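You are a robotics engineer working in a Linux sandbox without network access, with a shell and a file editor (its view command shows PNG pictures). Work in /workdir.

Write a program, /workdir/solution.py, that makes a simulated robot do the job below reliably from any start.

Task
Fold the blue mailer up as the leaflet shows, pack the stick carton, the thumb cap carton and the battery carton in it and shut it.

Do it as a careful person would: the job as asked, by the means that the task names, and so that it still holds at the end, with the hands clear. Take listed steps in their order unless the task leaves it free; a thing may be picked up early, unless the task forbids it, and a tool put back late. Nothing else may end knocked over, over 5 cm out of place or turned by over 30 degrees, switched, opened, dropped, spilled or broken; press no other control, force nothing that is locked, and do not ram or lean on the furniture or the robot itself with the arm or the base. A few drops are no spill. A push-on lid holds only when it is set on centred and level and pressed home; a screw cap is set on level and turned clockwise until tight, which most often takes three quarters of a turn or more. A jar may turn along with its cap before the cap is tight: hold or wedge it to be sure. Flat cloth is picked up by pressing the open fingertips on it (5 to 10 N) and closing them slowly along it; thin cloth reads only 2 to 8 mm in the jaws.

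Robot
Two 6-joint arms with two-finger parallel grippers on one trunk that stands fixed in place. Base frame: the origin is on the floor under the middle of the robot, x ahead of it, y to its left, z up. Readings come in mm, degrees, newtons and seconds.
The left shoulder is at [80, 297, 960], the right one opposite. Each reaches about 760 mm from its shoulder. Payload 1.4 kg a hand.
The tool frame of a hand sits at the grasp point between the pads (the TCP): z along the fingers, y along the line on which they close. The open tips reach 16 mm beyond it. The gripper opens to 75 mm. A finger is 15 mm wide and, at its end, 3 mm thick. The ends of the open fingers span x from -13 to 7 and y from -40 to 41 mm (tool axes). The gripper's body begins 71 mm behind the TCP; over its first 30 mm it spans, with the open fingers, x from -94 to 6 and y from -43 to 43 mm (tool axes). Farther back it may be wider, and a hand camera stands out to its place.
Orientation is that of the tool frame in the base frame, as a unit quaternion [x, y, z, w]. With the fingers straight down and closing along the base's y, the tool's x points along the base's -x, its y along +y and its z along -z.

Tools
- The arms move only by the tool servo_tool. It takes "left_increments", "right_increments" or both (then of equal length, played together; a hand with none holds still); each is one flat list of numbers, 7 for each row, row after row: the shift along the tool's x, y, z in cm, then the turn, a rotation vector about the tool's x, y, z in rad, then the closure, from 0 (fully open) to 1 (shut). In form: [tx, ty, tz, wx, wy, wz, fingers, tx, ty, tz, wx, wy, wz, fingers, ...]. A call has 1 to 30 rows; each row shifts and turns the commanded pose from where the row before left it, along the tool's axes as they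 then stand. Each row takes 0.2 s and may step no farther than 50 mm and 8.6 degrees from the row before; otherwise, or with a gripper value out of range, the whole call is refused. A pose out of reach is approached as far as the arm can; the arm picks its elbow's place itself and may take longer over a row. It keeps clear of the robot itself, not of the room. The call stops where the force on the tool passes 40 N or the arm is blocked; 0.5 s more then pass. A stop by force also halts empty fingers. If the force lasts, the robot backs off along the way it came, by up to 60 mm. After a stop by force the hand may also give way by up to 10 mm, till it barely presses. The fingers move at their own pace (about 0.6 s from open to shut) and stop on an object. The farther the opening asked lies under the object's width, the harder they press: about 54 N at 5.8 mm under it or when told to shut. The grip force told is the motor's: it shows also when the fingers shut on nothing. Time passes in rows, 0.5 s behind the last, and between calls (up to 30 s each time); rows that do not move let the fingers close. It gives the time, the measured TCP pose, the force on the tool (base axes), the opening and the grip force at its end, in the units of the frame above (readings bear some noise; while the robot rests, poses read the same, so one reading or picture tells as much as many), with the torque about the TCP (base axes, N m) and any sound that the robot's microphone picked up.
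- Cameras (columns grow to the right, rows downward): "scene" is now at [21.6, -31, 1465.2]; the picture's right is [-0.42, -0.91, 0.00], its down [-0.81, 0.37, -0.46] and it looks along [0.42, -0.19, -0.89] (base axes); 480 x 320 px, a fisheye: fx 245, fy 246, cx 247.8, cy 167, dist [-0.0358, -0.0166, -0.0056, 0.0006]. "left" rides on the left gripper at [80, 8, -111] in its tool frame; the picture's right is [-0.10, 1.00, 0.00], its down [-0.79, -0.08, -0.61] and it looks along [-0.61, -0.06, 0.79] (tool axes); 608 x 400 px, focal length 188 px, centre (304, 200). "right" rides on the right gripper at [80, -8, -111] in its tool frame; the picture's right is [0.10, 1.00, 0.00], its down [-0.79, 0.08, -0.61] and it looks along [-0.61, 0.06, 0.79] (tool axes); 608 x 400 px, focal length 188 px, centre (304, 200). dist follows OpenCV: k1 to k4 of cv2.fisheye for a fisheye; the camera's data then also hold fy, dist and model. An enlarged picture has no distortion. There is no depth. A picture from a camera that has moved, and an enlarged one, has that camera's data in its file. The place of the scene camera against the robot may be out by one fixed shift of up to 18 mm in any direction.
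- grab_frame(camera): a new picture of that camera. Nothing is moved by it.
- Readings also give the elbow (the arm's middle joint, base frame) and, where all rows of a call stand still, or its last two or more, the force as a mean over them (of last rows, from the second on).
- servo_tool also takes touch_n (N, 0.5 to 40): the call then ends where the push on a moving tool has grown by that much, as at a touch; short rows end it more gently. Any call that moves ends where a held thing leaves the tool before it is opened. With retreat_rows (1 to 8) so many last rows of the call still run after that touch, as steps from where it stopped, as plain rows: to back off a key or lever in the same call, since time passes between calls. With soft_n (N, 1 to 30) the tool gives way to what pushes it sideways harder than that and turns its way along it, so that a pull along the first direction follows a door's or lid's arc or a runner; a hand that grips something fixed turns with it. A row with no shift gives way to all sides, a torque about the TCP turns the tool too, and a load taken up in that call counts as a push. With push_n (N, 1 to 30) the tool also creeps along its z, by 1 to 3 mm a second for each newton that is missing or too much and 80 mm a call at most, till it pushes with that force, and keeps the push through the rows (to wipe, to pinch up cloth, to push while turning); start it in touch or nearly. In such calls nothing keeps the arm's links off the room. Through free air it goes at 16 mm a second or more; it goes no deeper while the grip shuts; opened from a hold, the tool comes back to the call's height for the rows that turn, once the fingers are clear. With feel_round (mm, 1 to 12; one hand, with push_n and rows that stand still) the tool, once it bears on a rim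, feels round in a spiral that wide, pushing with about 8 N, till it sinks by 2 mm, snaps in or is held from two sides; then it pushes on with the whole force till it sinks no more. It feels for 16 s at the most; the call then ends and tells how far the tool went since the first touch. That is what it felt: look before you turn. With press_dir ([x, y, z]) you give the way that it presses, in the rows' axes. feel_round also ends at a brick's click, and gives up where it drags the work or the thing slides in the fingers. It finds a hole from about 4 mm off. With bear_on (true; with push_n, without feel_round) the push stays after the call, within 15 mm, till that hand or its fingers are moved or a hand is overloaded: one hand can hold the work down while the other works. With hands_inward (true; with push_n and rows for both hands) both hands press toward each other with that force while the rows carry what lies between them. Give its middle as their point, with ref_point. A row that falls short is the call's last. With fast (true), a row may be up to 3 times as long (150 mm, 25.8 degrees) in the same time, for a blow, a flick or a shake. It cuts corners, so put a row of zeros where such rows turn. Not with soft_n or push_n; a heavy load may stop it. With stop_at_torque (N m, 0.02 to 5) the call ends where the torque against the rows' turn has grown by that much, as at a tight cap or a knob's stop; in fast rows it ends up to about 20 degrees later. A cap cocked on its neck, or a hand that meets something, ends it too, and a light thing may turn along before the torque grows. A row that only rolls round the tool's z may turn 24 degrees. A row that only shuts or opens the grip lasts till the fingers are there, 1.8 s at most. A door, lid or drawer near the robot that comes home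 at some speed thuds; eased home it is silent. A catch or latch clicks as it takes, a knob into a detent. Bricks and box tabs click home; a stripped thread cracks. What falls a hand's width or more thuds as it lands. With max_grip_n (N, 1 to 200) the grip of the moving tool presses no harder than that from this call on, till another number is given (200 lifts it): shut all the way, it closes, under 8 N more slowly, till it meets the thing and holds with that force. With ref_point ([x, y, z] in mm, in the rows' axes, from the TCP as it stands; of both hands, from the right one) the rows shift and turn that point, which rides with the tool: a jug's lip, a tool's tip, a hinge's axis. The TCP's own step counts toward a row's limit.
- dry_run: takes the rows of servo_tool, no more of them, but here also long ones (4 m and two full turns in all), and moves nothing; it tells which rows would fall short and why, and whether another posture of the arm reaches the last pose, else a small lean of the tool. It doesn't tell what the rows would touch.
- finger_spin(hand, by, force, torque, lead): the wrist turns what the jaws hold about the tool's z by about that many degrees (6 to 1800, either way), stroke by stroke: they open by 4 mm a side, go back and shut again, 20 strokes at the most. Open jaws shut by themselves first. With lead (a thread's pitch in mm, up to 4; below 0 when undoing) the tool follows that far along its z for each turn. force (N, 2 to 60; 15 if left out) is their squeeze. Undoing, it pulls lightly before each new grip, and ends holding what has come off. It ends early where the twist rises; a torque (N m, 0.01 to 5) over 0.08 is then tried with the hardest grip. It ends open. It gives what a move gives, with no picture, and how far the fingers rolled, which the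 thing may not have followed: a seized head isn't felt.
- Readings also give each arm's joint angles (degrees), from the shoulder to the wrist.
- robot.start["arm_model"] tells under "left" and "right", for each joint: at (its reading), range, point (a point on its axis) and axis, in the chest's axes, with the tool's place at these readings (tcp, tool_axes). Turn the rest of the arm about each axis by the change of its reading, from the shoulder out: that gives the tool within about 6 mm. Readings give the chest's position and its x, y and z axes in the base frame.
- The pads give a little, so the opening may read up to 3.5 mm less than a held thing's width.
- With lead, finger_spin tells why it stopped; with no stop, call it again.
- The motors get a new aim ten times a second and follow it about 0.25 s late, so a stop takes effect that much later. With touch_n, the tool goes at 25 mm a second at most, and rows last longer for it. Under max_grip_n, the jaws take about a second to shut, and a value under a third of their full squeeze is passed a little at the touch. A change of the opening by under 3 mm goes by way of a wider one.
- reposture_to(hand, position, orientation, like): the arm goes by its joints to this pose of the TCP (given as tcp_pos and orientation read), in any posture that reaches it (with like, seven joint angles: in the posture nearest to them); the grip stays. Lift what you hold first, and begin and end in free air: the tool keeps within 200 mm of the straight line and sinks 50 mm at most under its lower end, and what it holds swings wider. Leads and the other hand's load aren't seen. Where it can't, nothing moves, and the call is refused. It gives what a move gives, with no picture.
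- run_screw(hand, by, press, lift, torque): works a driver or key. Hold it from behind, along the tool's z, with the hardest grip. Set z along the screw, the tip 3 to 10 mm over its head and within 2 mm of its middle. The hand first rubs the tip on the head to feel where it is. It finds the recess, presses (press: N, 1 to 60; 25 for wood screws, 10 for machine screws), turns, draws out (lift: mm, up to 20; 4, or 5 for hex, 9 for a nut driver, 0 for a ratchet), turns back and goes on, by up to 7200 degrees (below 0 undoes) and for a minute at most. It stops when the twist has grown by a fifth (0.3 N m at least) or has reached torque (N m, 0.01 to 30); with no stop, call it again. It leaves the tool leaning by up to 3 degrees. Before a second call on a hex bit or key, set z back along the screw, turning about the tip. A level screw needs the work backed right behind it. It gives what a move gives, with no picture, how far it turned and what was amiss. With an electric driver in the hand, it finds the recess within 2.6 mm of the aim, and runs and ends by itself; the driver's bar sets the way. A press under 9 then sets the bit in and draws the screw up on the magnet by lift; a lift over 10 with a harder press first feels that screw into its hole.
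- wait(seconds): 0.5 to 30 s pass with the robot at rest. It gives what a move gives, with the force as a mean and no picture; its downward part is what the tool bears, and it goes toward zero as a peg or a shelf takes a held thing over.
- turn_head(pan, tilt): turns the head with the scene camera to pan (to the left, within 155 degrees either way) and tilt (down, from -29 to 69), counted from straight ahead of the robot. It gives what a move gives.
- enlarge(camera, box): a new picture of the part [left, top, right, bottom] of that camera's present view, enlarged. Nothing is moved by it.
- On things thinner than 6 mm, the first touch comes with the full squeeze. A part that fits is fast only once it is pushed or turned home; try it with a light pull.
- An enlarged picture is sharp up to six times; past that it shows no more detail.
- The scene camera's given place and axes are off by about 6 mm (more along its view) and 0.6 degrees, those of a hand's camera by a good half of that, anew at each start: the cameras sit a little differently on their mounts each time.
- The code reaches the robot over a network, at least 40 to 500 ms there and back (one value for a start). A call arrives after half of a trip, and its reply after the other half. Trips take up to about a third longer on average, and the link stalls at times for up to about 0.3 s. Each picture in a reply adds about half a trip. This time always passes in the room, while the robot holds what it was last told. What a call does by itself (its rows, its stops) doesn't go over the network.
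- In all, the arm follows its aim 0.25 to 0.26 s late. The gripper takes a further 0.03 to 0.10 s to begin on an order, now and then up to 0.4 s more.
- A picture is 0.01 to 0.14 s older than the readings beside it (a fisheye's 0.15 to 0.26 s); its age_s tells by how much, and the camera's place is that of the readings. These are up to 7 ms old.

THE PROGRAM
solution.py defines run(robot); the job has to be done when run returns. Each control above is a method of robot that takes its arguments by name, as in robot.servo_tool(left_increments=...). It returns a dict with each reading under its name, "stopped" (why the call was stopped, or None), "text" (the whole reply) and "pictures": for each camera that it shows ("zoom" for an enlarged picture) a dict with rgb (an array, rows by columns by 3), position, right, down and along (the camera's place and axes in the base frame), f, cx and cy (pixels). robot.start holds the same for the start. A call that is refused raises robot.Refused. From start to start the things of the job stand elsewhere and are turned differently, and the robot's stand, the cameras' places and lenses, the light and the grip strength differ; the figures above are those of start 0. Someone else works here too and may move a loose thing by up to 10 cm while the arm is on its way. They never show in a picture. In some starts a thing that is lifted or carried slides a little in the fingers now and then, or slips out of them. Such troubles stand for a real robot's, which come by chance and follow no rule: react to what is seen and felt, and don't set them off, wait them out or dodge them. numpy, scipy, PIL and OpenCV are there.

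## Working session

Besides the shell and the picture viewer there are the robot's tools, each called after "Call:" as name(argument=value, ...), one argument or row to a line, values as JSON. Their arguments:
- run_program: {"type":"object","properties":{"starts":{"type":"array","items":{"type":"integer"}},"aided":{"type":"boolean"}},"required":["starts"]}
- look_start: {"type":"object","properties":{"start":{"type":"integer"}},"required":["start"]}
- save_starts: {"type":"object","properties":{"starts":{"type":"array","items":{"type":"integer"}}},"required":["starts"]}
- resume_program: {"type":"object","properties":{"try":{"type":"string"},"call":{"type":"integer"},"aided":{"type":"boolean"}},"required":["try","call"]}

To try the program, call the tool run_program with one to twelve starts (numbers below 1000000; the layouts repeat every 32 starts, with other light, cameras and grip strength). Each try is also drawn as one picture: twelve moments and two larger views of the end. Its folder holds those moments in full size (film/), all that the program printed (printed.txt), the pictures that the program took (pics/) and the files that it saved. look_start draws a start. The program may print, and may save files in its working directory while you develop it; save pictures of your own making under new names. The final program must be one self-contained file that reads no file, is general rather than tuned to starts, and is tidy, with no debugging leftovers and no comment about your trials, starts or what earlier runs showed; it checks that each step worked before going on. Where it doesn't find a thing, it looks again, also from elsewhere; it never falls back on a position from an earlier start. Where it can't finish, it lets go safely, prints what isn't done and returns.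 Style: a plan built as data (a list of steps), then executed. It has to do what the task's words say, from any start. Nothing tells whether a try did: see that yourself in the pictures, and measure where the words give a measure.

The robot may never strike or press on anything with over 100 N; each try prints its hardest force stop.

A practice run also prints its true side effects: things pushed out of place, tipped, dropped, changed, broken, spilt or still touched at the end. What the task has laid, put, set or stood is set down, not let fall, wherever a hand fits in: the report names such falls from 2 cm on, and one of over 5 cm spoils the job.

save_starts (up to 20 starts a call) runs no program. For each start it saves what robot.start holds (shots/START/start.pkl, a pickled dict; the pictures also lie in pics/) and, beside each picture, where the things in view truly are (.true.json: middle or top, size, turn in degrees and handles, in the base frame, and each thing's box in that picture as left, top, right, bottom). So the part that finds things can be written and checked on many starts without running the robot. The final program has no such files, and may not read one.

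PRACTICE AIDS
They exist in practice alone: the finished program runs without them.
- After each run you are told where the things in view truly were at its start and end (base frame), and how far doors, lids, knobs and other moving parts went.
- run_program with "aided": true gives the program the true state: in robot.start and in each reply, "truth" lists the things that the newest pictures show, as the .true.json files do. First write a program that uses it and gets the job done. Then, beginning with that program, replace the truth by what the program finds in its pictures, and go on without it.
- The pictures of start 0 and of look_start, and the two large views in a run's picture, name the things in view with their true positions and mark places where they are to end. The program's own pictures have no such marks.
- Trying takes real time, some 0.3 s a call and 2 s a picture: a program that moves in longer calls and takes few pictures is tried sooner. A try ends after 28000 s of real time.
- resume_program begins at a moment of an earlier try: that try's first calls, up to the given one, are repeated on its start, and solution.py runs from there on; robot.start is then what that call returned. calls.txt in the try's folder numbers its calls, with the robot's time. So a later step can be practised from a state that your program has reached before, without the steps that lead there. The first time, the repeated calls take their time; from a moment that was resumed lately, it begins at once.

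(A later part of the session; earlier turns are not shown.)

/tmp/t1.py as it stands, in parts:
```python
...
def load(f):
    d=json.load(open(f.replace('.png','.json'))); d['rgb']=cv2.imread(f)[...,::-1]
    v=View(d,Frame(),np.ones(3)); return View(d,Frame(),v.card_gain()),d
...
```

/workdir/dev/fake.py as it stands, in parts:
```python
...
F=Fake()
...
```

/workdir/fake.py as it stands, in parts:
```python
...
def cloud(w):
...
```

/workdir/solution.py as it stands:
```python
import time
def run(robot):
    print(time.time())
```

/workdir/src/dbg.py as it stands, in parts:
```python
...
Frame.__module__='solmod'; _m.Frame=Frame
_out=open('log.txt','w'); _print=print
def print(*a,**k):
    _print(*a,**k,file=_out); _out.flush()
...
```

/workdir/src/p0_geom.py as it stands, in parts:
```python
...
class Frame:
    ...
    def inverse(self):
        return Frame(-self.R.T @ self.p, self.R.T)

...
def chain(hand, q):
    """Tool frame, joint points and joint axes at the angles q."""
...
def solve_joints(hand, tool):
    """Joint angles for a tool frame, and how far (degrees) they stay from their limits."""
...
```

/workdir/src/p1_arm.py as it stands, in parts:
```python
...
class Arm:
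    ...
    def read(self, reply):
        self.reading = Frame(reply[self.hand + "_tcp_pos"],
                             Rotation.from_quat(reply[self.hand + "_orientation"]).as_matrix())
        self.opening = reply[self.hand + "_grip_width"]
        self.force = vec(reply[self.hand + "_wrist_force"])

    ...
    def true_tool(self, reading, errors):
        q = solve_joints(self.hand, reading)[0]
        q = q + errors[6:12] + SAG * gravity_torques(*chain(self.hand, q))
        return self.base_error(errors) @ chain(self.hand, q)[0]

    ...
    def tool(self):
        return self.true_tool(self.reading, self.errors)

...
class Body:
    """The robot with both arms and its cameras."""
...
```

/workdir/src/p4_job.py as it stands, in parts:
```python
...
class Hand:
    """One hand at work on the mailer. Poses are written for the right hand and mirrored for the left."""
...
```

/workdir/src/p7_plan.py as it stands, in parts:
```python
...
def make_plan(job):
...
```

```bash
cd /workdir; echo 22; awk '/^12 fold/{p=1;next} /^15 roll/{exit} p' runs/101_start22/log.txt | grep -v "resync" | cut -c1-130; sed -n 1520p runs/101_start22/solution.py; echo 25;  awk '/^12 fold/{p=1;next} /! check 217/{exit} p' runs/101_start25/log.txt | cut -c1-130; echo 29;  awk '/^14 set/{p=1;next} /^15 roll/{exit} p' runs/101_start29/log.txt |grep -v "resync"| cut -c1-130
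```

```text
22
      205 r bear_down  [ 0. -1. -4.] F [-2.  1. 10.] w2.6 M(400,14,-1) 
   >> 207 stopped in row 4 (left hand): the force on the tool passed its limit at 40 N (the readings are from after the stop); the
  ! failed 207 stopped in row 4 (left hand): the force on the tool passed its limit at 40 N (the readings ['loosen_side:1520', '_g
      208 l back_off  [-2. -1. -1.] F [-0.  1. -1.] w13.9 M(402,14,-2) t14 
      209 l park  [-1.  1.  0.] F [ 1. -0. -3.] w0.0 M(402,14,-2) t14 
    look 212 e(4,22,-3) LOW=-3/0 mis3471
  ! check 212 M(402,14,-2) t14 
      213 r bear_down  [  9. -12. -12.] F [ 5. -1. 10.] w2.6 M(409,-4,-4) FW=93 ROW=0
      214 r carry_mailer  [ 4. -4. -7.] F [ 0. -1.  1.] w2.6 M(389,1,0) FW=89
    look 215 e(1,5,0)  mis1308
      216 r carry_mailer  [ 6. -2. -4.] F [ 1. -2.  6.] w2.6 M(392,6,-1) BW=64
    look 217 e(0,2,0)  mis1353
      218 r bear_down  [ 3. -1. -4.] F [-2. -0. 13.] w2.6 M(392,5,-1) 
      220 l loosen_side  [1. 0. 1.] F [ 2.  0. -2.] w0.0 M(391,10,-2) t14 FW=80 ROW=5
      221 r loosen_side  [ 4. -1. -4.] F [ 1.  0. 14.] w2.6 M(393,3,-1) FW=91 LIW=5 LOW=10 LWT=5 ROW=1
    look 222 e(0,3,-1) LOW=10/10 mis1225
      223 l loosen_side  [-1.  1.  4.] F [ 1.  2. -1.] w0.0 M(394,3,-2) LOW=57
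      224 l loosen_side  [ 0. -0. -0.] F [-1.  0. -2.] w0.0 M(394,3,-2) LIW=1 LWT=1
    look 225 e(1,3,1) LOW=22/57 mis1216
13 loosen the left side flap c225 1463s  M(394,3,-2) 
      226 l take  [ 1. -3. -1.] F [ 1. -0.  1.] w2.6 M(394,3,-2) LOW=24
      227 l bear_down  [ 3. -3. -4.] F [ 1. -1. 16.] w2.6 M(394,3,-2) 
      228 r release  [-3.  3.  3.] F [-1.  2.  1.] w24.4 M(394,3,-2) 
      229 r park  [-1.  0. -1.] F [-0. -1. -0.] w0.0 M(394,3,-2) 
    look 232 e(-0,4,0) BW=65/64 mis1189
      233 r raise_back  [ 2.  0. -1.] F [ 2. -2.  1.] w2.0 M(394,3,-2) RBE=90
      234 r raise_back  [ 0. -1. -0.] F [-1.  1.  4.] w2.0 M(394,3,-2) BW=90 LOW=21
      235 r bear_down  [ 1. -2. -2.] F [ 1. -2. 14.] w2.0 M(394,3,-2) 
      236 l release  [-0. -1.  2.] F [-1. -2. -1.] w24.4 M(395,3,-2) 
    look 237 e(-0,2,0) BW=90/90 FW=89/89 mis0
14 set the back wall upright c237 1572s  M(395,3,-2) 
      238 r bear_down  [ 1. -1. -3.] F [-1.  1. 12.] w2.0 M(395,3,-2) 
      239 l roll_side  [ 1. -1.  1.] F [ 2.  0. -1.] w0.0 M(395,3,-2) LOW=16
      241 l roll_side  [-6.  1.  2.] F [ 1. -1.  4.] w33.7 M(390,-2,2) LBE=90 LIW=60 LOW=90 LWT=99 RBE=94
      242 l lock_side  [-4.  3.  0.] F [-4.  4. -4.] w9.2 M(390,-1,1) LIW=110 LWT=70
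      243 l lock_side  [-3.  2. -0.] F [-2.  1. -1.] w13.2 M(390,-1,1) 
      244 l lock_side  [-3. -1.  6.] F [ 1. -6. 26.] w8.9 M(390,1,1) 
      245 l lock_side  [ 1.  1. -0.] F [ 1.  0. -2.] w24.8 M(390,1,0) 
      247 l lock_side  [-1.  0.  2.] F [-1. -0. -1.] w0.0 M(391,1,0) 
    look 248 e(-2,1,0) LOW=92/90 mis0
  ! check 248 M(391,1,0) 
    look 249 e(-1,1,0) LOW=91/90 LWT=93/70 LIW=90/108 mis0
  ! check 249 M(391,1,0) 
      250 r bear_down  [ 3.  0. -3.] F [-0. -1. 12.] w2.0 M(391,1,0) RBE=90
      251 l roll_side  [ 1. -0.  1.] F [ 1.  2. -1.] w0.0 M(391,1,0) 
      253 l roll_side  [-4. -3.  0.] F [ 4. -2.  7.] w34.0 M(388,-2,3) FW=86 LIW=83 LWT=77
      254 l lock_side  [-1.  1. -0.] F [-1.  2. -0.] w8.6 M(389,-1,1) LIW=111 LWT=70
      255 l lock_side  [-1.  1. -0.] F [-0. -0. -1.] w12.5 M(389,-1,1) 
   >> 256 heard: click
      256 l lock_side  [-2. -3.  3.] F [ 1. -5. 24.] w8.9 M(389,0,1) LIW=98 LWT=83
      257 l lock_side  [-0.  0.  0.] F [ 0.  1. -1.] w24.8 M(389,0,1) 
      259 l lock_side  [-1.  1. -0.] F [-0. -0. -1.] w0.0 M(390,0,1) 
    look 260 e(-1,-2,1) LOW=91/90 mis72
    hand.go([low, lowest.slowly(), under_side(hand, 5, 0, 0).slowly(8)])
25
      189 r bear_down  [-0. -5. -4.] F [ 1.  0. 13.] w2.6 M(398,27,-2) 
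      191 l loosen_side  [1. 0. 1.] F [ 2.  2. -1.] w0.0 M(397,32,-3) t13 FW=80 ROW=4
      192 r loosen_side  [-0. -2. -4.] F [ 1.  0. 12.] w2.6 M(402,26,-3) FW=90 LIW=6 LOW=12 LWT=6 ROW=1
    look 193 e(1,2,0) LOW=13/12 mis1449
      194 l loosen_side  [-1.  1.  4.] F [ 2.  2. -2.] w0.0 M(402,26,-3) LOW=58
      195 l loosen_side  [1. 3. 0.] F [-1.  1. -2.] w0.0 M(402,26,-3) LIW=1 LWT=1
    look 196 e(1,2,0) LOW=22/58 mis1481
13 loosen the left side flap c196 1180s  M(402,26,-3) 
      197 l take  [ 0. -2. -1.] F [1. 1. 4.] w2.6 M(402,26,-3) LOW=24
      198 l bear_down  [ 2. -2. -2.] F [ 2. -2. 16.] w2.6 M(402,26,-3) 
      199 r release  [-3. -2.  2.] F [-1.  2. -0.] w24.7 M(402,25,-3) 
    look 200 e(-0,3,-0) BW=66/65 mis1165
      201 r raise_back  [ 2. -4. -3.] F [ 2. -1. -0.] w2.2 M(403,26,-2) RBE=91
      202 r raise_back  [-1. -4. -4.] F [-3.  1.  5.] w2.2 M(403,26,-2) BW=89
      203 r bear_down  [-2. -7. -8.] F [-2.  2. 13.] w2.2 M(403,26,-2) 
      204 l release  [-1.  3.  1.] F [-1. -3. -1.] w24.7 M(403,26,-2) 
    look 205 e(0,2,-0) BW=89/89 FW=91/91 mis49
14 set the back wall upright c205 1253s  M(403,26,-2) 
      206 r bear_down  [-2. -2. -7.] F [-2.  5. 11.] w2.2 M(403,26,-2) 
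      207 l roll_side  [ 0.  0. -1.] F [ 1.  1. -2.] w0.0 M(402,26,-2) 
      209 l roll_side  [-4.  6.  4.] F [ 3. -2.  6.] w33.6 M(403,23,-4) LBE=90 LIW=92 LOW=90 LWT=68
      210 l lock_side  [-1.  3. -1.] F [-2.  1. -3.] w8.4 M(401,24,-3) LFE=90 LIW=112
      211 l lock_side  [-2.  3. -1.] F [-1.  1. -2.] w12.5 M(401,24,-3) 
      212 l lock_side  [-0.  0.  6.] F [ 2. -4. 25.] w9.1 M(399,24,-3) 
      213 l lock_side  [2. 2. 1.] F [ 1.  0. -1.] w25.4 M(399,24,-2) LIW=66 LOW=51 LWT=38
      215 l lock_side  [-0.  3.  1.] F [ 0. -0. -2.] w0.0 M(398,24,-3) LBE=84 LOW=47
    look 216 e(-0,3,0) LOW=48/47 mis0
  ! check 216 M(398,24,-3) 
    look 217 e(-0,3,0) LOW=48/47 LWT=98/38 LIW=6/66 mis0
29
      250 r bear_down  [-2. -1. -6.] F [-1.  2. 11.] w2.1 M(397,23,0) 
   >> 251 stopped in row 27 (left hand): the force on the tool passed its limit at 40 N (the readings are from after the stop); th
  ! failed 251 stopped in row 27 (left hand): the force on the tool passed its limit at 40 N (the reading ['roll_side:1539', '_go3
      252 l back_off  [ 0.  1. -0.] F [-1.  0. -2.] w14.1 M(401,24,-2) 
      253 l park  [0. 0. 1.] F [-1. -2. -2.] w0.0 M(401,24,-2) 
    look 256 e(-1,1,0) LOW=14/21 LWT=11/1 LIW=0/1 mis0
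  ! check 256 M(401,24,-2) 
      257 r bear_down  [-1. -5. -7.] F [ 2. -0. 14.] w2.1 M(400,24,-2) 
   >> 258 stopped in row 18 (left hand): the force on the tool passed its limit at 40 N (the readings are from after the stop); th
  ! failed 258 stopped in row 18 (left hand): the force on the tool passed its limit at 40 N (the reading ['roll_side:1539', '_go3
      259 l back_off  [ 0.  2. -1.] F [ 1.  0. -2.] w14.1 M(404,26,-4) 
      260 l park  [1. 0. 0.] F [-0. -0. -2.] w0.0 M(404,26,-4) 
    look 263 e(-1,2,-0) LOW=11/21 LWT=14/1 LIW=0/1 mis428
  ! check 263 M(404,26,-4) RBE=87
      264 r bear_down  [-1. -5. -7.] F [ 1. -1. 15.] w2.1 M(404,26,-4) 
      265 l roll_side  [ 0. -0.  1.] F [ 0.  0. -0.] w0.0 M(404,26,-4) LOW=18
      267 l roll_side  [-5.  2.  3.] F [ 3. -3.  7.] w33.8 M(398,23,0) LBE=90 LFE=90 LIW=71 LOW=90 LWT=89 RBE=94
      268 l lock_side  [-3.  2. -1.] F [-4.  4. -4.] w9.2 M(398,23,0) LIW=110 LWT=70
      269 l lock_side  [-2.  2. -0.] F [-1.  1. -2.] w13.4 M(398,23,0) 
   >> 270 heard: click
      270 l lock_side  [-2. -2.  5.] F [ 1. -4. 24.] w10.1 M(398,24,0) LIW=91 LWT=89
      271 l lock_side  [-1. -0.  0.] F [ 0. -0. -2.] w25.4 M(398,24,0) 
      273 l lock_side  [-1. -0.  0.] F [-0.  1. -1.] w0.0 M(398,24,0) 
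    look 274 e(-0,2,0) LOW=90/90 mis98
```

```bash
cd /workdir; for n in 0 1 3 9 13 16 20 31; do echo "=== $n"; awk '/^14 set/{p=1} /^17 roll/{exit} p' runs/101_start$n/log.txt | grep "roll_side\|lock_side\|click" | cut -c7-120 | head -20 | awk 'NR<=5 || /click/ || (NR>=9 && NR<=14)'; done
```

```text
=== 0
240 l roll_side  [-3. -1. -1.] F [ 1.  1. -3.] w0.0 M(393,13,1) 
242 l roll_side  [-3.  3.  5.] F [ 4. -2. 11.] w34.1 M(390,8,3) LIW=91 LOW=90 LWT=68
244 l lock_side  [-2.  4. -1.] F [-3.  2. -1.] w9.1 M(391,9,3) LFE=90 LIW=112
245 l lock_side  [-3.  2. -0.] F [-2.  1. -2.] w13.0 M(390,9,3) 
246 heard: click
269 r roll_side  [-1.  0.  2.] F [ 2.  1. -2.] w0.0 M(384,8,2) ROW=26
271 r roll_side  [0. 2. 2.] F [2. 1. 2.] w32.0 M(385,8,2) RBE=90 RIW=61 ROW=90 RWT=99
272 r lock_side  [ 2.  2. -1.] F [-2.  2. -5.] w8.6 M(384,8,2) RFE=90 RIW=111 RWT=69
273 r lock_side  [ 2.  1. -1.] F [-1.  2. -2.] w12.5 M(384,8,2) 
274 heard: click
274 r lock_side  [ 3. -1.  1.] F [ 0. -2. 22.] w9.4 M(384,8,2) RIW=92 RWT=88
=== 1
229 l roll_side  [ 1. -0. -1.] F [ 1.  1. -1.] w0.0 M(403,24,-2) LOW=14
231 l roll_side  [-6.  3.  3.] F [ 2. -2.  4.] w33.4 M(396,17,1) LBE=90 LIW=61 LOW=90 LWT=99
232 l lock_side  [-3.  4.  1.] F [-3.  4. -4.] w9.5 M(396,18,1) LIW=110 LWT=70 RBE=93
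233 l lock_side  [-3.  4.  1.] F [-2.  0. -1.] w13.3 M(396,18,1) 
234 heard: click
252 r roll_side  [ 1. -3.  0.] F [ 1. -0.  2.] w0.0 M(388,24,-1) ROW=25
254 r roll_side  [-4.  1.  3.] F [ 2. -0.  2.] w34.1 M(389,26,-1) RBE=90 RIW=58 ROW=90 RWT=99
255 r lock_side  [-3.  1.  2.] F [ 1.  1. -0.] w14.6 M(389,25,-1) RFE=90 RIW=102 RWT=72
256 r lock_side  [-1.  0.  1.] F [-1.  1. -1.] w13.3 M(389,25,-1) RIW=108
257 heard: click
257 r lock_side  [-2. -6. -3.] F [-1. -0. 19.] w8.8 M(388,25,-1) FW=85 RIW=97 RWT=83
=== 3
234 l roll_side  [0. 1. 2.] F [ 1.  2. -2.] w0.0 M(390,14,-1) LOW=17
236 l roll_side  [-4.  1.  2.] F [ 2. -1.  4.] w33.9 M(386,10,2) LBE=90 LFE=94 LIW=69 LOW=90 LWT=90
237 l lock_side  [-2.  0. -1.] F [-1.  2. -3.] w9.0 M(384,10,2) LFE=90 LIW=110 LWT=70 RBE=93
238 l lock_side  [-2.  1.  1.] F [-1.  1. -1.] w13.0 M(384,10,2) 
239 heard: click
260 r roll_side  [ 1. -2. -3.] F [ 1. -0.  1.] w0.0 M(389,12,-1) ROW=24
iled 262 a pose was out of reach ['roll_side:1540', '_go3:1885'] M(389,12,-1) RBE=90 RIW=66 ROW=90 RWT=91
iled 268 a pose was out of reach ['roll_side:1537', 'steady:1326', 'relieve:861'] M(388,12,-2) 
iled 273 a pose was out of reach ['roll_side:1537', 'steady:1326', 'relieve:861'] M(388,12,-2) 
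iled 278 a pose was out of reach ['roll_side:1537', 'steady:1326', 'relieve:861'] M(388,12,-2) 
=== 9
263 l roll_side  [-2.  0. -1.] F [0. 2. 1.] w0.0 M(393,11,0) 
265 l roll_side  [-3.  2.  1.] F [ 3. -1.  7.] w31.6 M(390,7,3) LBE=90 LFE=92 LIW=63 LOW=90 LWT=98
266 l lock_side  [-2.  2. -2.] F [-1.  1. -2.] w9.4 M(390,6,4) LIW=110 LWT=70 RBE=94
267 l lock_side  [-2.  3. -2.] F [-1.  2. -2.] w13.3 M(390,6,4) 
268 heard: click
286 r roll_side  [ 2. -1.  0.] F [ 1.  2. -2.] w0.0 M(387,6,4) ROW=24
288 r roll_side  [-1.  4.  1.] F [ 2. -2.  4.] w33.9 M(388,7,5) RBE=90 RIW=60 ROW=90 RWT=99
289 r lock_side  [ 2.  3. -3.] F [-3.  1. -4.] w9.0 M(386,6,4) RIW=110 RWT=70
290 r lock_side  [ 1.  3. -3.] F [-2.  1. -2.] w12.9 M(386,6,4) 
291 heard: click
291 r lock_side  [ 2. -1. -0.] F [ 1. -1. 21.] w9.4 M(386,6,4) RIW=96 RWT=84
=== 13
266 l roll_side  [-0. -2.  2.] F [ 2.  2. -3.] w0.0 M(399,8,0) 
268 l roll_side  [-5.  0.  2.] F [ 2. -1.  3.] w34.6 M(392,1,4) LBE=90 LFE=90 LIW=61 LOW=90 LWT=98 RBE=95
269 l lock_side  [-2.  2.  0.] F [-3.  5. -4.] w9.4 M(393,4,4) LIW=110 LWT=70
270 l lock_side  [-1.  0. -0.] F [-1.  2. -2.] w13.3 M(393,4,4) 
271 heard: click
289 r roll_side  [-1. -2.  0.] F [ 1.  1. -2.] w0.0 M(388,5,3) ROW=25
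291 r roll_side  [-4.  2. -0.] F [ 1. -1.  2.] w34.2 M(389,7,4) RBE=90 RFE=92 RIW=60 ROW=90 RWT=98
292 r lock_side  [-1.  0. -2.] F [-2.  1. -3.] w8.6 M(387,6,4) RIW=110 RWT=70
293 r lock_side  [-1. -0. -2.] F [-0. -0.  0.] w12.6 M(387,6,4) 
294 r lock_side  [ 1. -5.  6.] F [ 2. -8. 27.] w8.6 M(387,6,4) 
295 r lock_side  [-0.  1.  1.] F [-1.  1. -2.] w24.5 M(387,6,4) RIW=104 RWT=75
296 heard: click
=== 16
219 l roll_side  [-1. -1. -0.] F [ 1.  1. -2.] w0.0 M(395,21,1) 
221 l roll_side  [ 4. 14. 11.] F [ 3. -0.  7.] w33.0 M(410,21,-8) FW=85 LBE=90 LIW=64 LOW=90 LWT=96 RBE=82
222 l lock_side  [-1.  5.  5.] F [ 1. -0.  4.] w9.0 M(404,17,-4) LIW=110 LWT=70 RBE=86
223 l lock_side  [-1.  5.  4.] F [-1.  2.  0.] w13.2 M(403,17,-4) LIW=101 LWT=78
224 l lock_side  [-1. -3.  7.] F [ 2. -7. 27.] w9.0 M(403,17,-3) FW=81
225 heard: click
244 r roll_side  [ 3. -0. -0.] F [ 1. -0.  2.] w0.0 M(384,21,0) ROW=24
246 r roll_side  [1. 4. 1.] F [ 2. -1.  6.] w34.2 M(385,21,0) RBE=90 RFE=90 RIW=73 ROW=90 RWT=86
247 r lock_side  [ 4.  3. -0.] F [-2.  1. -2.] w8.7 M(384,21,0) RIW=111 RWT=69
248 r lock_side  [ 4.  3. -0.] F [-1.  1. -1.] w13.7 M(384,21,0) RIW=108
249 r lock_side  [ 2. -1.  6.] F [ 1. -5. 24.] w8.7 M(384,21,0) 
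250 r lock_side  [ 5.  2. -1.] F [ 0.  1. -2.] w24.6 M(384,21,0) 
251 heard: click
=== 20
222 l roll_side  [ 0. -1.  1.] F [ 0.  1. -3.] w0.0 M(393,18,1) 
224 l roll_side  [-6.  3.  3.] F [ 3. -4.  8.] w33.8 M(388,13,5) LBE=90 LIW=61 LOW=90 LWT=98 RBE=94
225 l lock_side  [-4.  4. -1.] F [-2.  2. -3.] w9.4 M(388,13,5) LFE=90 LIW=110 LWT=70
226 l lock_side  [-3.  4. -1.] F [-2.  1. -2.] w13.3 M(388,13,5) 
227 heard: click
245 r roll_side  [ 1.  2. -0.] F [ 2.  1. -2.] w0.0 M(387,13,3) ROW=25
247 r roll_side  [-1.  6.  2.] F [ 1. -2.  4.] w34.2 M(388,14,4) RBE=90 RIW=60 ROW=90 RWT=98
248 r lock_side  [ 2.  5. -1.] F [-2.  2. -3.] w8.6 M(387,14,3) RFE=90 RIW=108 RWT=73
249 r lock_side  [1. 5. 1.] F [-2.  1. -1.] w12.8 M(387,13,3) RIW=101 RWT=79
250 heard: click
250 r lock_side  [3. 3. 6.] F [ 1. -5. 22.] w9.2 M(387,13,3) RWT=82
=== 31
296 l roll_side  [ 4.  2. -1.] F [ 3.  1. -2.] w0.0 M(394,22,-1) LOW=14
298 l roll_side  [-3.  4.  2.] F [ 4. -3.  6.] w34.1 M(391,19,1) LBE=90 LIW=60 LOW=90 LWT=99
299 l lock_side  [-1.  3. -1.] F [-3.  4. -4.] w9.1 M(390,18,2) LFE=90 LIW=110 LWT=70
300 l lock_side  [-1.  3. -2.] F [-0.  1.  0.] w13.0 M(390,18,2) 
301 heard: click
319 r roll_side  [ 1.  1. -1.] F [-1. -0.  2.] w0.0 M(388,22,0) ROW=25
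321 r roll_side  [-1.  4.  2.] F [ 4. -0.  5.] w32.5 M(388,23,1) RIW=63 ROW=89 RWT=98
322 r lock_side  [ 1.  5. -1.] F [-4.  3. -3.] w8.8 M(388,23,0) RIW=107 RWT=73
323 r lock_side  [-0.  4. -2.] F [-2.  1. -1.] w12.6 M(388,23,0) RIW=100 RWT=79
324 heard: click
324 r lock_side  [-1. -1. -0.] F [ 1. -3. 20.] w9.1 M(387,23,0) RIW=93 RWT=87
```

```bash
cd /workdir; cat fake.py; cat lay.txt | cut -c1-150; cat ed.py
```

```text
"""offline kinematic run: python3 fake.py layouts... [-a arms check] [-s from:to]"""
import sys,pickle,numpy as np,os,glob,re,subprocess,copy,time
from scipy.spatial.transform import Rotation
src=''.join(open(f).read() for f in sorted(glob.glob('/workdir/src/p[0-9]*'))); G={'__name__':'sol'}; exec(compile(src,'sol','exec'),G); globals().update({k:v for k,v in G.items() if not k.startswith('__')})
LAY={}
for l in open('/workdir/lay.txt'):
    v=[int(x) for x in re.findall(r'-?\d+',l)]; LAY[v[0]]=dict(front=v[1],right=v[3],M=v[5:8])
class Fake:
    def __init__(s,n): s.start=pickle.load(open(f'/workdir/shots/{n}/start.pkl','rb'))
    def reply(s):
        r=dict(s.start); r['text']=''; r['stopped']=None
        for h,a in s.job.body.arms.items():
            t=chain(h,a.joints)[0]; r[h+'_tcp_pos']=t.p; r[h+'_orientation']=Rotation.from_matrix(t.R).as_quat(); r[h+'_grip_width']=a.aim.opening; r[h+'_wrist_force']=[0,0,0]
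        return r
    def __getattr__(s,k): return lambda **kw: s.reply()
LOW={}
orows=Arm.rows_to
def rows_to(a,aim):
    r=orows(a,aim); LOW['rows']=LOW.get('rows',0)+len(r)
    for k,v in((a.hand[0]+'l',100-np.linalg.norm(a.command.p-chain(a.hand,a.joints)[0].p)),(a.hand[0]+'m',solve_joints(a.hand,a.command)[1]),(a.hand[0]+'c',chest_clearance(a.command))):
        if v<LOW.get(k,99): LOW[k]=v; LOW[k+'@']=f"{J.box.inverse()(aim.tool.p).round()} q{solve_joints(a.hand,a.command)[0].round()}"
    return r
Arm.rows_to=rows_to
def balls(a):
    t,P,A=chain(a.hand,a.joints); w=a.aim.opening/2
    L=[((0,s*w,z),r) for s in(1,-1) for z,r in((12,5),(-10,10))]+[((x,s*(w+12),z),r) for s in(1,-1) for x,z,r in((-5,-35,14),(-35,-35,14),(-8,-58,16),(-45,-58,16),(-80,-60,14))]
    L+=[((x,y,-88),20) for x in(-12,-45,-76) for y in(-25,25)]+[((-44,0,z),34) for z in(-120,-150,-180)]+[((88,0,-124),24),((45,0,-135),10)]
    C=[t(p) for p,r in L]+[P[4],P[3],(P[3]+P[4])/2]+[P[2]+(P[3]-P[2])*k for k in(0,.2,.4,.6,.8)]; R=[r for p,r in L]+[45,45,40]+[45]*5
    C+=[P[4]+A[4]*HANDS[a.hand]*k for k in(35,70)]; R+=[34,34]
    return np.array(C),np.array(R)
def cloud(w):
    P=[]
    out=[(7,16),(-6,16),(-27,-7),(-50,-33),(-70,-47),(-97,-55),(-97,-71),(7,-71),(7,16)]
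    for (a,b) in zip(out,out[1:]):
        for k in np.linspace(0,1,9):
            x,z=np.array(a)+(np.array(b)-np.array(a))*k; th=np.interp(-z,(-16,10,45,65),(3,9,20,28))
            if x<-60: P+=[(x,y,z) for y in(-43,-20,0,20,43)]
            else: P+=[(x,s*(w/2+t),z) for s in(1,-1) for t in(0,th)]
    P+=[(x,y,z) for x in(-94,-60,-30,6) for y in(-43,-20,0,20,43) for z in(-71,-86,-101)]
    P+=[(88+a,b,-124+c) for a in(-17,17) for b in(-22,22) for c in(-17,17)]
    P+=[(-44+34*cos(a),34*sin(a),z) for a in range(0,360,45) for z in(-120,-150,-180)]
    return np.array(P,float)
def card_gap(tool,w,names,h):
    Fr=panel_frames(J.box,J.angles); C=tool(cloud(w)); best=(99,'')
    t,P,A=chain(h,solve_joints(h,tool)[0]); ax=A[4]*HANDS[h]; u=unit(np.cross(ax,A[3])); v=np.cross(ax,u)
    C=np.vstack([C]+[P[4]+ax*k+34*(u*cos(a)+v*sin(a)) for k in(30,65,100) for a in range(0,360,45)])
    for n in names:
        L=Fr[n].inverse()(C); O=PANELS[n].outline
        d=np.array([max(0,-cv2.pointPolygonTest(O,(float(p[0]),float(p[1])),True)) if abs(p[2])<40 else 99 for p in L])
        D=np.hypot(d,np.maximum(np.abs(L[:,2]-1.5)-1.5,0))
        if D.min()<best[0]: best=(D.min(),f"{n} pt{tool.inverse()(C[D.argmin()]).round()} tip{J.box.inverse()(tool(TIP)).round()}")
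    return best
omove=Body.move
def move(b,ways,step=30,grip=None):
    if '-a' in sys.argv:
        paths={h:b.arms[h].path(w,step) for h,w in ways.items()}
        for i in range(max(map(len,paths.values()))):
            S=[]
            for h,a in b.arms.items():
                c=copy.copy(a)
                if h in paths: c.aim=paths[h][min(i,len(paths[h])-1)]; c.joints=solve_joints(h,c.aim.tool)[0]
                S.append(balls(c))
            D=np.linalg.norm(S[0][0][:,None]-S[1][0],axis=2)-S[0][1][:,None]-S[1][1]
            if D.min()<LOW.get('arms',99): LOW['arms']=D.min(); LOW['arms@']=str([int(v) for v in np.unravel_index(D.argmin(),D.shape)])+sys._getframe(2).f_code.co_name
    if '-w' in sys.argv and J.angles['back']>50 and lo<=J.stepno<=21 and J.stepno!=18:
        for h,w in ways.items():
            for aim in b.arms[h].path(w,step):
                d,t=card_gap(aim.tool,aim.opening,('lid','tuck','left wing','right wing')+(('front','left inner','right inner','right wall') if 19<=J.stepno<=21 else ()),h)
                if d<LOW.get('card',99): LOW['card']=d; LOW['card@']=h+' '+t+' '+sys._getframe(2).f_code.co_name
    return omove(b,ways,step,grip)
Body.move=move
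Hand.pinches=lambda *a:True
Job.look=lambda *a,**k:0; Job.look_at_blank=lambda j:None; Job.look_for=lambda j,c:None
Body.picture=Body.close_up=lambda *a:None; Carton.fit=lambda c,v,n:c.frame
G['note_packed']=lambda j:(j.right.park(),j.packed.append(min((c for c in j.cartons if c not in j.packed),key=lambda c:distance(c.frame.p))))
G['sight_blank']=lambda *a:None; G['check_held']=lambda *a:None; G['survey']=lambda j:j.together(Hand.parking)
def wrapf(name):
    o=G[name]
    def f(job,c,*a):
        p=c.frame.p.copy(); r=o(job,c,*a)
        if r and name=='draw_near': t=job.right.arm.aim.tool(TIP); d=unit((t-p)*(1,1,0)); c.frame=Frame(vec((t-10*d)[:2],740),c.frame.R)
        if r: J.log.append(f"{name[0]}:{c.colour[0]}{tuple(c.frame.p[:2].astype(int).tolist())}")
        return r
    G[name]=f
wrapf('carry_aside'); wrapf('draw_near')
def fit(c,v,n): return c.frame if np.linalg.norm(n-c.frame.p)<1 else level_frame(*n,-90)
Carton.fit=fit
args=[a for a in sys.argv[1:] if a.isdigit()]; sel=[a for a in sys.argv if ':' in a]; lo,hi=map(int,sel[0].split(':')) if sel else(0,99)
for n in map(int,args) if args else range(32):
    F=Fake(n); J=F.job=Job(F); L=LAY[n]; T={t['name']:t for f in glob.glob(f'/workdir/shots/{n}/pics/*.true.json') for t in __import__('json').load(open(f))['things']}
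    J.box=level_frame(*L['M'][:2],740,L['M'][2]-90); t=J.table; t.front,t.right=L['front'],L['right']
    t.top=np.uint8((t.points[...,0]>t.front)&(t.points[...,0]<t.front+470)&(t.points[...,1]>t.right))
    for c in J.cartons: c.frame=level_frame(*T[c.name]['centre'][:2],740,T[c.name]['yaw'])
    J.log=[]
    for i,s in enumerate(make_plan(J)):
        if i>hi: break
        LOW.clear(); J.stepno=i
        try: s.action()
        except Failed as e: print(n,'FAILED',s.name,e)
        if i in(2,18): J.log.append('|')
        bad=[f"{k}={LOW[k]:.0f} {LOW[k+'@']}" for k,lim in(('ll',-38),('rl',-38),('lm',4),('rm',4),('lc',2),('rc',2),('arms',20),('card',4)) if LOW.get(k,99)<lim]
        if i>=lo and (bad or '-v' in sys.argv): print(n,i,s.name,LOW.get('rows'),*bad)
    print(n,*J.log)
 0 tab x274..870 y-248..566 M(409,176,-29) s(423,-62)r434 t(695,-47)r684 b(540,-68)r533
 1 tab x232..718 y-164..604 M(354,169,1) s(537,-88)r522 t(358,-127)r345 b(449,-27)r475
 2 tab x322..930 y-278..454 M(444,132,18) s(403,-184)r362 t(689,-179)r641 b(508,-178)r464
 3 tab x230..742 y-238..560 M(429,134,5) s(584,-113)r556 t(436,-159)r402 b(299,-177)r269
 4 tab x336..934 y-192..618 M(454,231,14) s(505,-78)r497 t(641,-45)r634 b(654,36)r682
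 5 tab x276..852 y-232..582 M(400,146,8) s(622,-54)r613 t(446,-167)r408 b(380,-129)r363
 6 tab x246..746 y-230..592 M(380,134,-1) s(285,-150)r270 t(395,-153)r366 b(471,-156)r435
 7 tab x282..846 y-198..602 M(468,223,-5) s(353,-16)r408 t(478,-85)r470 b(350,-105)r349
 8 tab x232..804 y-180..636 M(392,200,15) s(519,-66)r515 t(406,-134)r384 b(323,-88)r338
 9 tab x324..926 y-192..622 M(460,208,12) s(478,-94)r466 t(622,16)r645 b(579,-106)r554
10 tab x280..810 y-112..648 M(397,264,26) s(379,35)r463 t(607,49)r649 b(585,-53)r580
11 tab x282..948 y-336..564 M(407,59,7) s(381,-243)r326 t(583,-174)r538 b(354,-139)r335
12 tab x282..794 y-230..574 M(430,195,-23) s(386,-99)r383 t(559,-161)r518 b(500,-63)r500
13 tab x274..884 y-180..642 M(452,245,-25) s(478,10)r520 t(450,-126)r427 b(645,-27)r646
14 tab x278..894 y-240..546 M(451,189,-33) s(427,-62)r437 t(353,-97)r356 b(432,-161)r397
15 tab x280..876 y-236..450 M(458,152,-15) s(353,-136)r336 t(496,-109)r476 b(601,-137)r565
16 tab x344..948 y-294..506 M(449,59,28) s(658,-178)r610 t(534,-217)r481 b(453,-211)r403
17 tab x330..924 y-132..648 M(455,277,7) s(624,29)r653 t(682,-84)r658 b(593,-79)r577
18 tab x372..948 y-118..648 M(490,212,14) s(467,-56)r475 t(732,42)r754 b(740,-56)r722
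19 tab x238..948 y-352..586 M(413,85,175) s(335,-257)r278 t(460,-231)r406 b(562,-211)r510
20 tab x246..752 y-166..564 M(371,124,13) s(353,-146)r331 t(280,-86)r307 b(537,-58)r535
21 tab x184..778 y-198..608 M(283,149,2) s(270,-143)r262 t(556,-120)r528 b(453,-123)r431
22 tab x204..928 y-268..648 M(283,29,13) s(381,-243)r326 t(538,-124)r509 b(522,-219)r469
23 tab x342..948 y-284..506 M(428,58,-4) s(598,-206)r546 t(719,-97)r690 b(499,-183)r454
24 tab x320..922 y-286..356 M(421,73,4) s(550,-221)r496 t(675,-197)r624 b(584,-152)r544
25 tab x306..924 y-230..596 M(384,150,4) s(513,-55)r515 t(320,-68)r348 b(527,-133)r496
26 tab x246..822 y-226..592 M(402,146,30) s(298,-127)r294 t(564,-124)r534 b(399,-92)r398
27 tab x284..756 y-124..648 M(427,248,-19) s(460,25)r515 t(567,18)r598 b(610,-68)r597
28 tab x216..948 y-332..606 M(379,-10,-27) s(379,-297)r319 t(402,-218)r352 b(288,-263)r231
29 tab x196..796 y-264..564 M(348,96,12) s(420,-203)r373 t(547,-184)r501 b(276,-207)r235
30 tab x294..892 y-140..648 M(437,244,-9) s(326,-33)r377 t(558,-14)r574 b(427,-78)r429
31 tab x180..758 y-182..644 M(361,218,-28) s(321,-131)r311 t(407,-24)r443 b(492,-64)r492
def sub(p,*pairs):
    import glob
    p=glob.glob('/workdir/src/'+p+'*')[0]; s=open(p).read()
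    for a,b in pairs:
        assert s.count(a)==1,(p,a,s.count(a)); s=s.replace(a,b)
    open(p,'w').write(s)
def func(p,name,new,indent=''):
    """replace a whole def"""
    import glob,re
    p=glob.glob('/workdir/src/'+p+'*')[0]; s=open(p).read()
    m=re.search(r'^'+indent+r'def '+name+r'\(.*?(?=^'+(indent+r'(?=\S)|^(?=\S)' if indent else r'(?=\S)')+r'|\Z)',s,re.S|re.M) 
    a=m.start(); m2=re.compile(r'\n+(?=^ {0,%d}\S)|\n+\Z'%len(indent),re.M).search(s,a+5)
    open(p,'w').write(s[:a]+new.strip('\n')+s[m2.start():])
```

```bash
cd /workdir; cat > rep.py <<'E'
"""python3 rep.py run step [func]: replay a step offline from its saved state with that run's own code; rows of each call"""
import sys,os,io,zlib,numpy as np
from scipy.spatial.transform import Rotation
run,step=sys.argv[1],int(sys.argv[2]); only=sys.argv[3:] 
src=open(f'/workdir/runs/{run}/solution.py').read().split('\nSTATE=[')[0].replace("open('log.txt','w')","sys.stdout")
os.chdir('/tmp'); G={'__name__':'sol'}; exec(compile(src,'sol','exec'),G); globals().update({k:v for k,v in G.items() if not k.startswith('__')})
fs=open('/workdir/fake.py').read(); exec(fs[fs.index('def cloud'):fs.index('def card_gap')])
class Fake:
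    n=0; start={}
    def __getattr__(s,k):
        def f(**kw):
            s.n+=1; r={'text':'','stopped':None}
            for h,a in job.body.arms.items():
                t=chain(h,a.joints)[0]; r[h+'_tcp_pos']=t.p; r[h+'_orientation']=Rotation.from_matrix(t.R).as_quat(); r[h+'_grip_width']=a.aim.opening; r[h+'_wrist_force']=[0,0,0]
            return r
        return f
G['SPY']=F=Fake(); job,n,i,d=G['_U'](io.BytesIO(zlib.decompress(open(f'/workdir/runs/{run}/st_{step}.pkl','rb').read()))).load(); F.n=n
Hand.pinches=lambda *a:True; Job.look=lambda *a,**k:0; G['LOUD']=0
o=Arm.rows_to; K=[0]
def rows_to(a,aim):
    r=o(a,aim); K[0]+=len(r); fr=sys._getframe(); names=[]
    while fr: names.append(fr.f_code.co_name); fr=fr.f_back
    if not only or names[6 if names[5]=='_go3' else 3] in only or any(x in names for x in only):
        C=aim.tool(cloud(aim.opening)); k=C[:,2].argmin(); cm=a.true_tool(a.command,a.errors)
        print(F.n+1,K[0],a.hand[0],job.box.inverse()(aim.tool(TIP)),'cmd',job.box.inverse()(cm(TIP)),'low',round(C[k,2]-740),cloud(aim.opening)[k],'q',a.joints,'m',round(solve_joints(a.hand,a.command)[1]))
    return r
Arm.rows_to=rows_to
p=Body.play
def play(b,*a): K[0]=0; return p(b,*a)
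Body.play=play
print(job.box.p,job.home)
make_plan(job)[step].action()
E
python3 rep.py 101_start29 15 roll_side | awk '$1==251' | tail -22; python3 rep.py 101_start22 13 loosen_side | awk '$1==207'
```

```text
Traceback (most recent call last):
  File "/workdir/rep.py", line 17, in <module>
    G['SPY']=F=Fake(); job,n,i,d=G['_U'](io.BytesIO(zlib.decompress(open(f'/workdir/runs/{run}/st_{step}.pkl','rb').read()))).load(); F.n=n
                                                                    ~~~~^^^^^^^^^^^^^^^^^^^^^^^^^^^^^^^^^^^^^^^^^^^
FileNotFoundError: [Errno 2] No such file or directory: '/workdir/runs/<function run at 0x7fe3d0e37100>/st_15.pkl'
Traceback (most recent call last):
  File "/workdir/rep.py", line 17, in <module>
    G['SPY']=F=Fake(); job,n,i,d=G['_U'](io.BytesIO(zlib.decompress(open(f'/workdir/runs/{run}/st_{step}.pkl','rb').read()))).load(); F.n=n
                                                                    ~~~~^^^^^^^^^^^^^^^^^^^^^^^^^^^^^^^^^^^^^^^^^^^
FileNotFoundError: [Errno 2] No such file or directory: '/workdir/runs/<function run at 0x7f62e1f4b100>/st_13.pkl'
```

```bash
cd /workdir; sed -i 's/run,step=sys/RUN,step=sys/; s/{run}/{RUN}/g' rep.py; python3 rep.py 101_start29 15 roll_side | awk '$1==251' | tail -22; python3 rep.py 101_start22 13 loosen_side | awk '$1==207'
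```

```text
251 8 l [-184.  -34.  126.] cmd [-184.  -36.  122.] low 121 [ 7.  3. 16.] q [ -2.  16. 117.  42.  44. -55.] m 42
251 9 l [-189.  -31.  122.] cmd [-189.  -33.  118.] low 117 [ 7.  3. 16.] q [ -3.  17. 118.  41.  43. -52.] m 41
251 10 l [-194.  -28.  118.] cmd [-194.  -30.  114.] low 113 [ 7.  3. 16.] q [ -5.  18. 118.  39.  43. -49.] m 40
251 11 l [-200.  -25.  114.] cmd [-199.  -28.  110.] low 109 [ 7.  3. 16.] q [ -6.  19. 118.  38.  42. -46.] m 39
251 12 l [-205.  -22.  111.] cmd [-205.  -25.  106.] low 105 [ 7.  3. 16.] q [ -8.  20. 118.  36.  41. -43.] m 38
251 13 l [-210.  -20.  107.] cmd [-210.  -23.  103.] low 101 [ 7.  3. 16.] q [ -9.  21. 119.  35.  40. -40.] m 38
251 14 l [-216.  -18.  103.] cmd [-215.  -20.   99.] low 98 [ 7.  3. 16.] q [-11.  22. 119.  33.  39. -37.] m 37
251 15 l [-227.  -13.   96.] cmd [-227.  -16.   92.] low 91 [ 7.  3. 16.] q [-14.  24. 120.  30.  38. -30.] m 35
251 16 l [-239.  -10.   90.] cmd [-238.  -13.   86.] low 84 [ 7.  3. 16.] q [-17.  27. 120.  27.  36. -24.] m 34
251 17 l [-251.   -7.   83.] cmd [-250.  -10.   79.] low 78 [ 7.  3. 16.] q [-20.  29. 121.  23.  34. -18.] m 32
251 18 l [-263.   -5.   77.] cmd [-262.   -8.   74.] low 72 [ 7.  3. 16.] q [-22.  31. 121.  20.  33. -11.] m 30
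251 19 l [-269.   -4.   74.] cmd [-268.   -7.   71.] low 70 [ 7.  3. 16.] q [-24.  32. 122.  18.  32.  -8.] m 30
251 20 l [-276.   -3.   72.] cmd [-275.   -6.   68.] low 67 [ 7.  3. 16.] q [-25.  33. 122.  16.  31.  -5.] m 29
251 21 l [-271.   -3.   44.] cmd [-268.   -7.   40.] low 40 [ 7.  3. 16.] q [-25.  38. 124.   9.  31.  -4.] m 29
251 22 l [-266.   -3.   17.] cmd [-263.   -7.   11.] low 12 [ 7.  3. 16.] q [-24.  43. 124.   2.  32.  -2.] m 30
251 23 l [-263.   -3.   14.] cmd [-261.   -7.    9.] low 10 [ 7.  3. 16.] q [-23.  44. 125.   0.  32.  -1.] m 30
251 24 l [-261.   -3.   12.] cmd [-258.   -7.    6.] low 7 [ 7.  3. 16.] q [-23.  44. 125.  -1.  32.  -1.] m 30
251 25 l [-249.   -3.   12.] cmd [-248.   -4.   11.] low 7 [ 7.  3. 16.] q [-21.  43. 127.  -5.  32.   3.] m 31
251 26 l [-238.   -3.   12.] cmd [-238.   -2.   14.] low 7 [ 7.  3. 16.] q [-19.  43. 129. -10.  33.   6.] m 32
251 27 l [-227.   -3.   12.] cmd [-226.   -2.   14.] low 7 [ 7.  3. 16.] q [-17.  43. 131. -14.  34.   9.] m 32
251 28 l [-215.   -3.   12.] cmd [-215.   -2.   14.] low 7 [ 7.  3. 16.] q [-15.  42. 132. -18.  35.  12.] m 33
251 29 l [-204.   -3.   12.] cmd [-203.   -2.   14.] low 7 [ 7.  3. 16.] q [-13.  42. 134. -22.  36.  16.] m 34
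207 1 l [-271.   -3.   44.] cmd [-267.   -7.   40.] low 40 [ 7.  3. 16.] q [-26.  36. 126.   5.  30.  -7.] m 28
207 2 l [-266.   -3.   17.] cmd [-263.   -7.   12.] low 12 [ 7.  3. 16.] q [-25.  41. 127.  -3.  30.  -5.] m 28
207 3 l [-263.   -3.   14.] cmd [-260.   -7.    9.] low 10 [ 7.  3. 16.] q [-24.  41. 128.  -4.  30.  -4.] m 28
207 4 l [-261.   -3.   12.] cmd [-258.   -8.    6.] low 7 [ 7.  3. 16.] q [-24.  42. 128.  -6.  30.  -3.] m 29
207 5 l [-254.   -3.   12.] cmd [-252.   -5.   10.] low 7 [ 7.  3. 16.] q [-23.  41. 130.  -9.  30.  -1.] m 29
207 6 l [-247.   -3.   12.] cmd [-246.   -3.   13.] low 7 [ 7.  3. 16.] q [-21.  41. 131. -12.  31.   1.] m 29
207 7 l [-239.   -3.   12.] cmd [-239.   -3.   13.] low 7 [ 7.  3. 16.] q [-20.  41. 132. -14.  31.   3.] m 30
207 8 l [-232.   -3.   12.] cmd [-232.   -3.   14.] low 7 [ 7.  3. 16.] q [-19.  40. 133. -17.  32.   5.] m 30
207 9 l [-225.   -3.   12.] cmd [-225.   -3.   14.] low 7 [ 7.  3. 16.] q [-18.  40. 134. -20.  32.   8.] m 31
207 10 l [-218.   -3.   12.] cmd [-218.   -3.   14.] low 7 [ 7.  3. 16.] q [-16.  40. 135. -23.  33.  10.] m 31
207 11 l [-211.   -3.   12.] cmd [-210.   -3.   14.] low 7 [ 7.  3. 16.] q [-15.  40. 136. -25.  33.  12.] m 32
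207 12 l [-204.   -3.   12.] cmd [-203.   -3.   14.] low 7 [ 7.  3. 16.] q [-14.  40. 137. -28.  34.  14.] m 32
```

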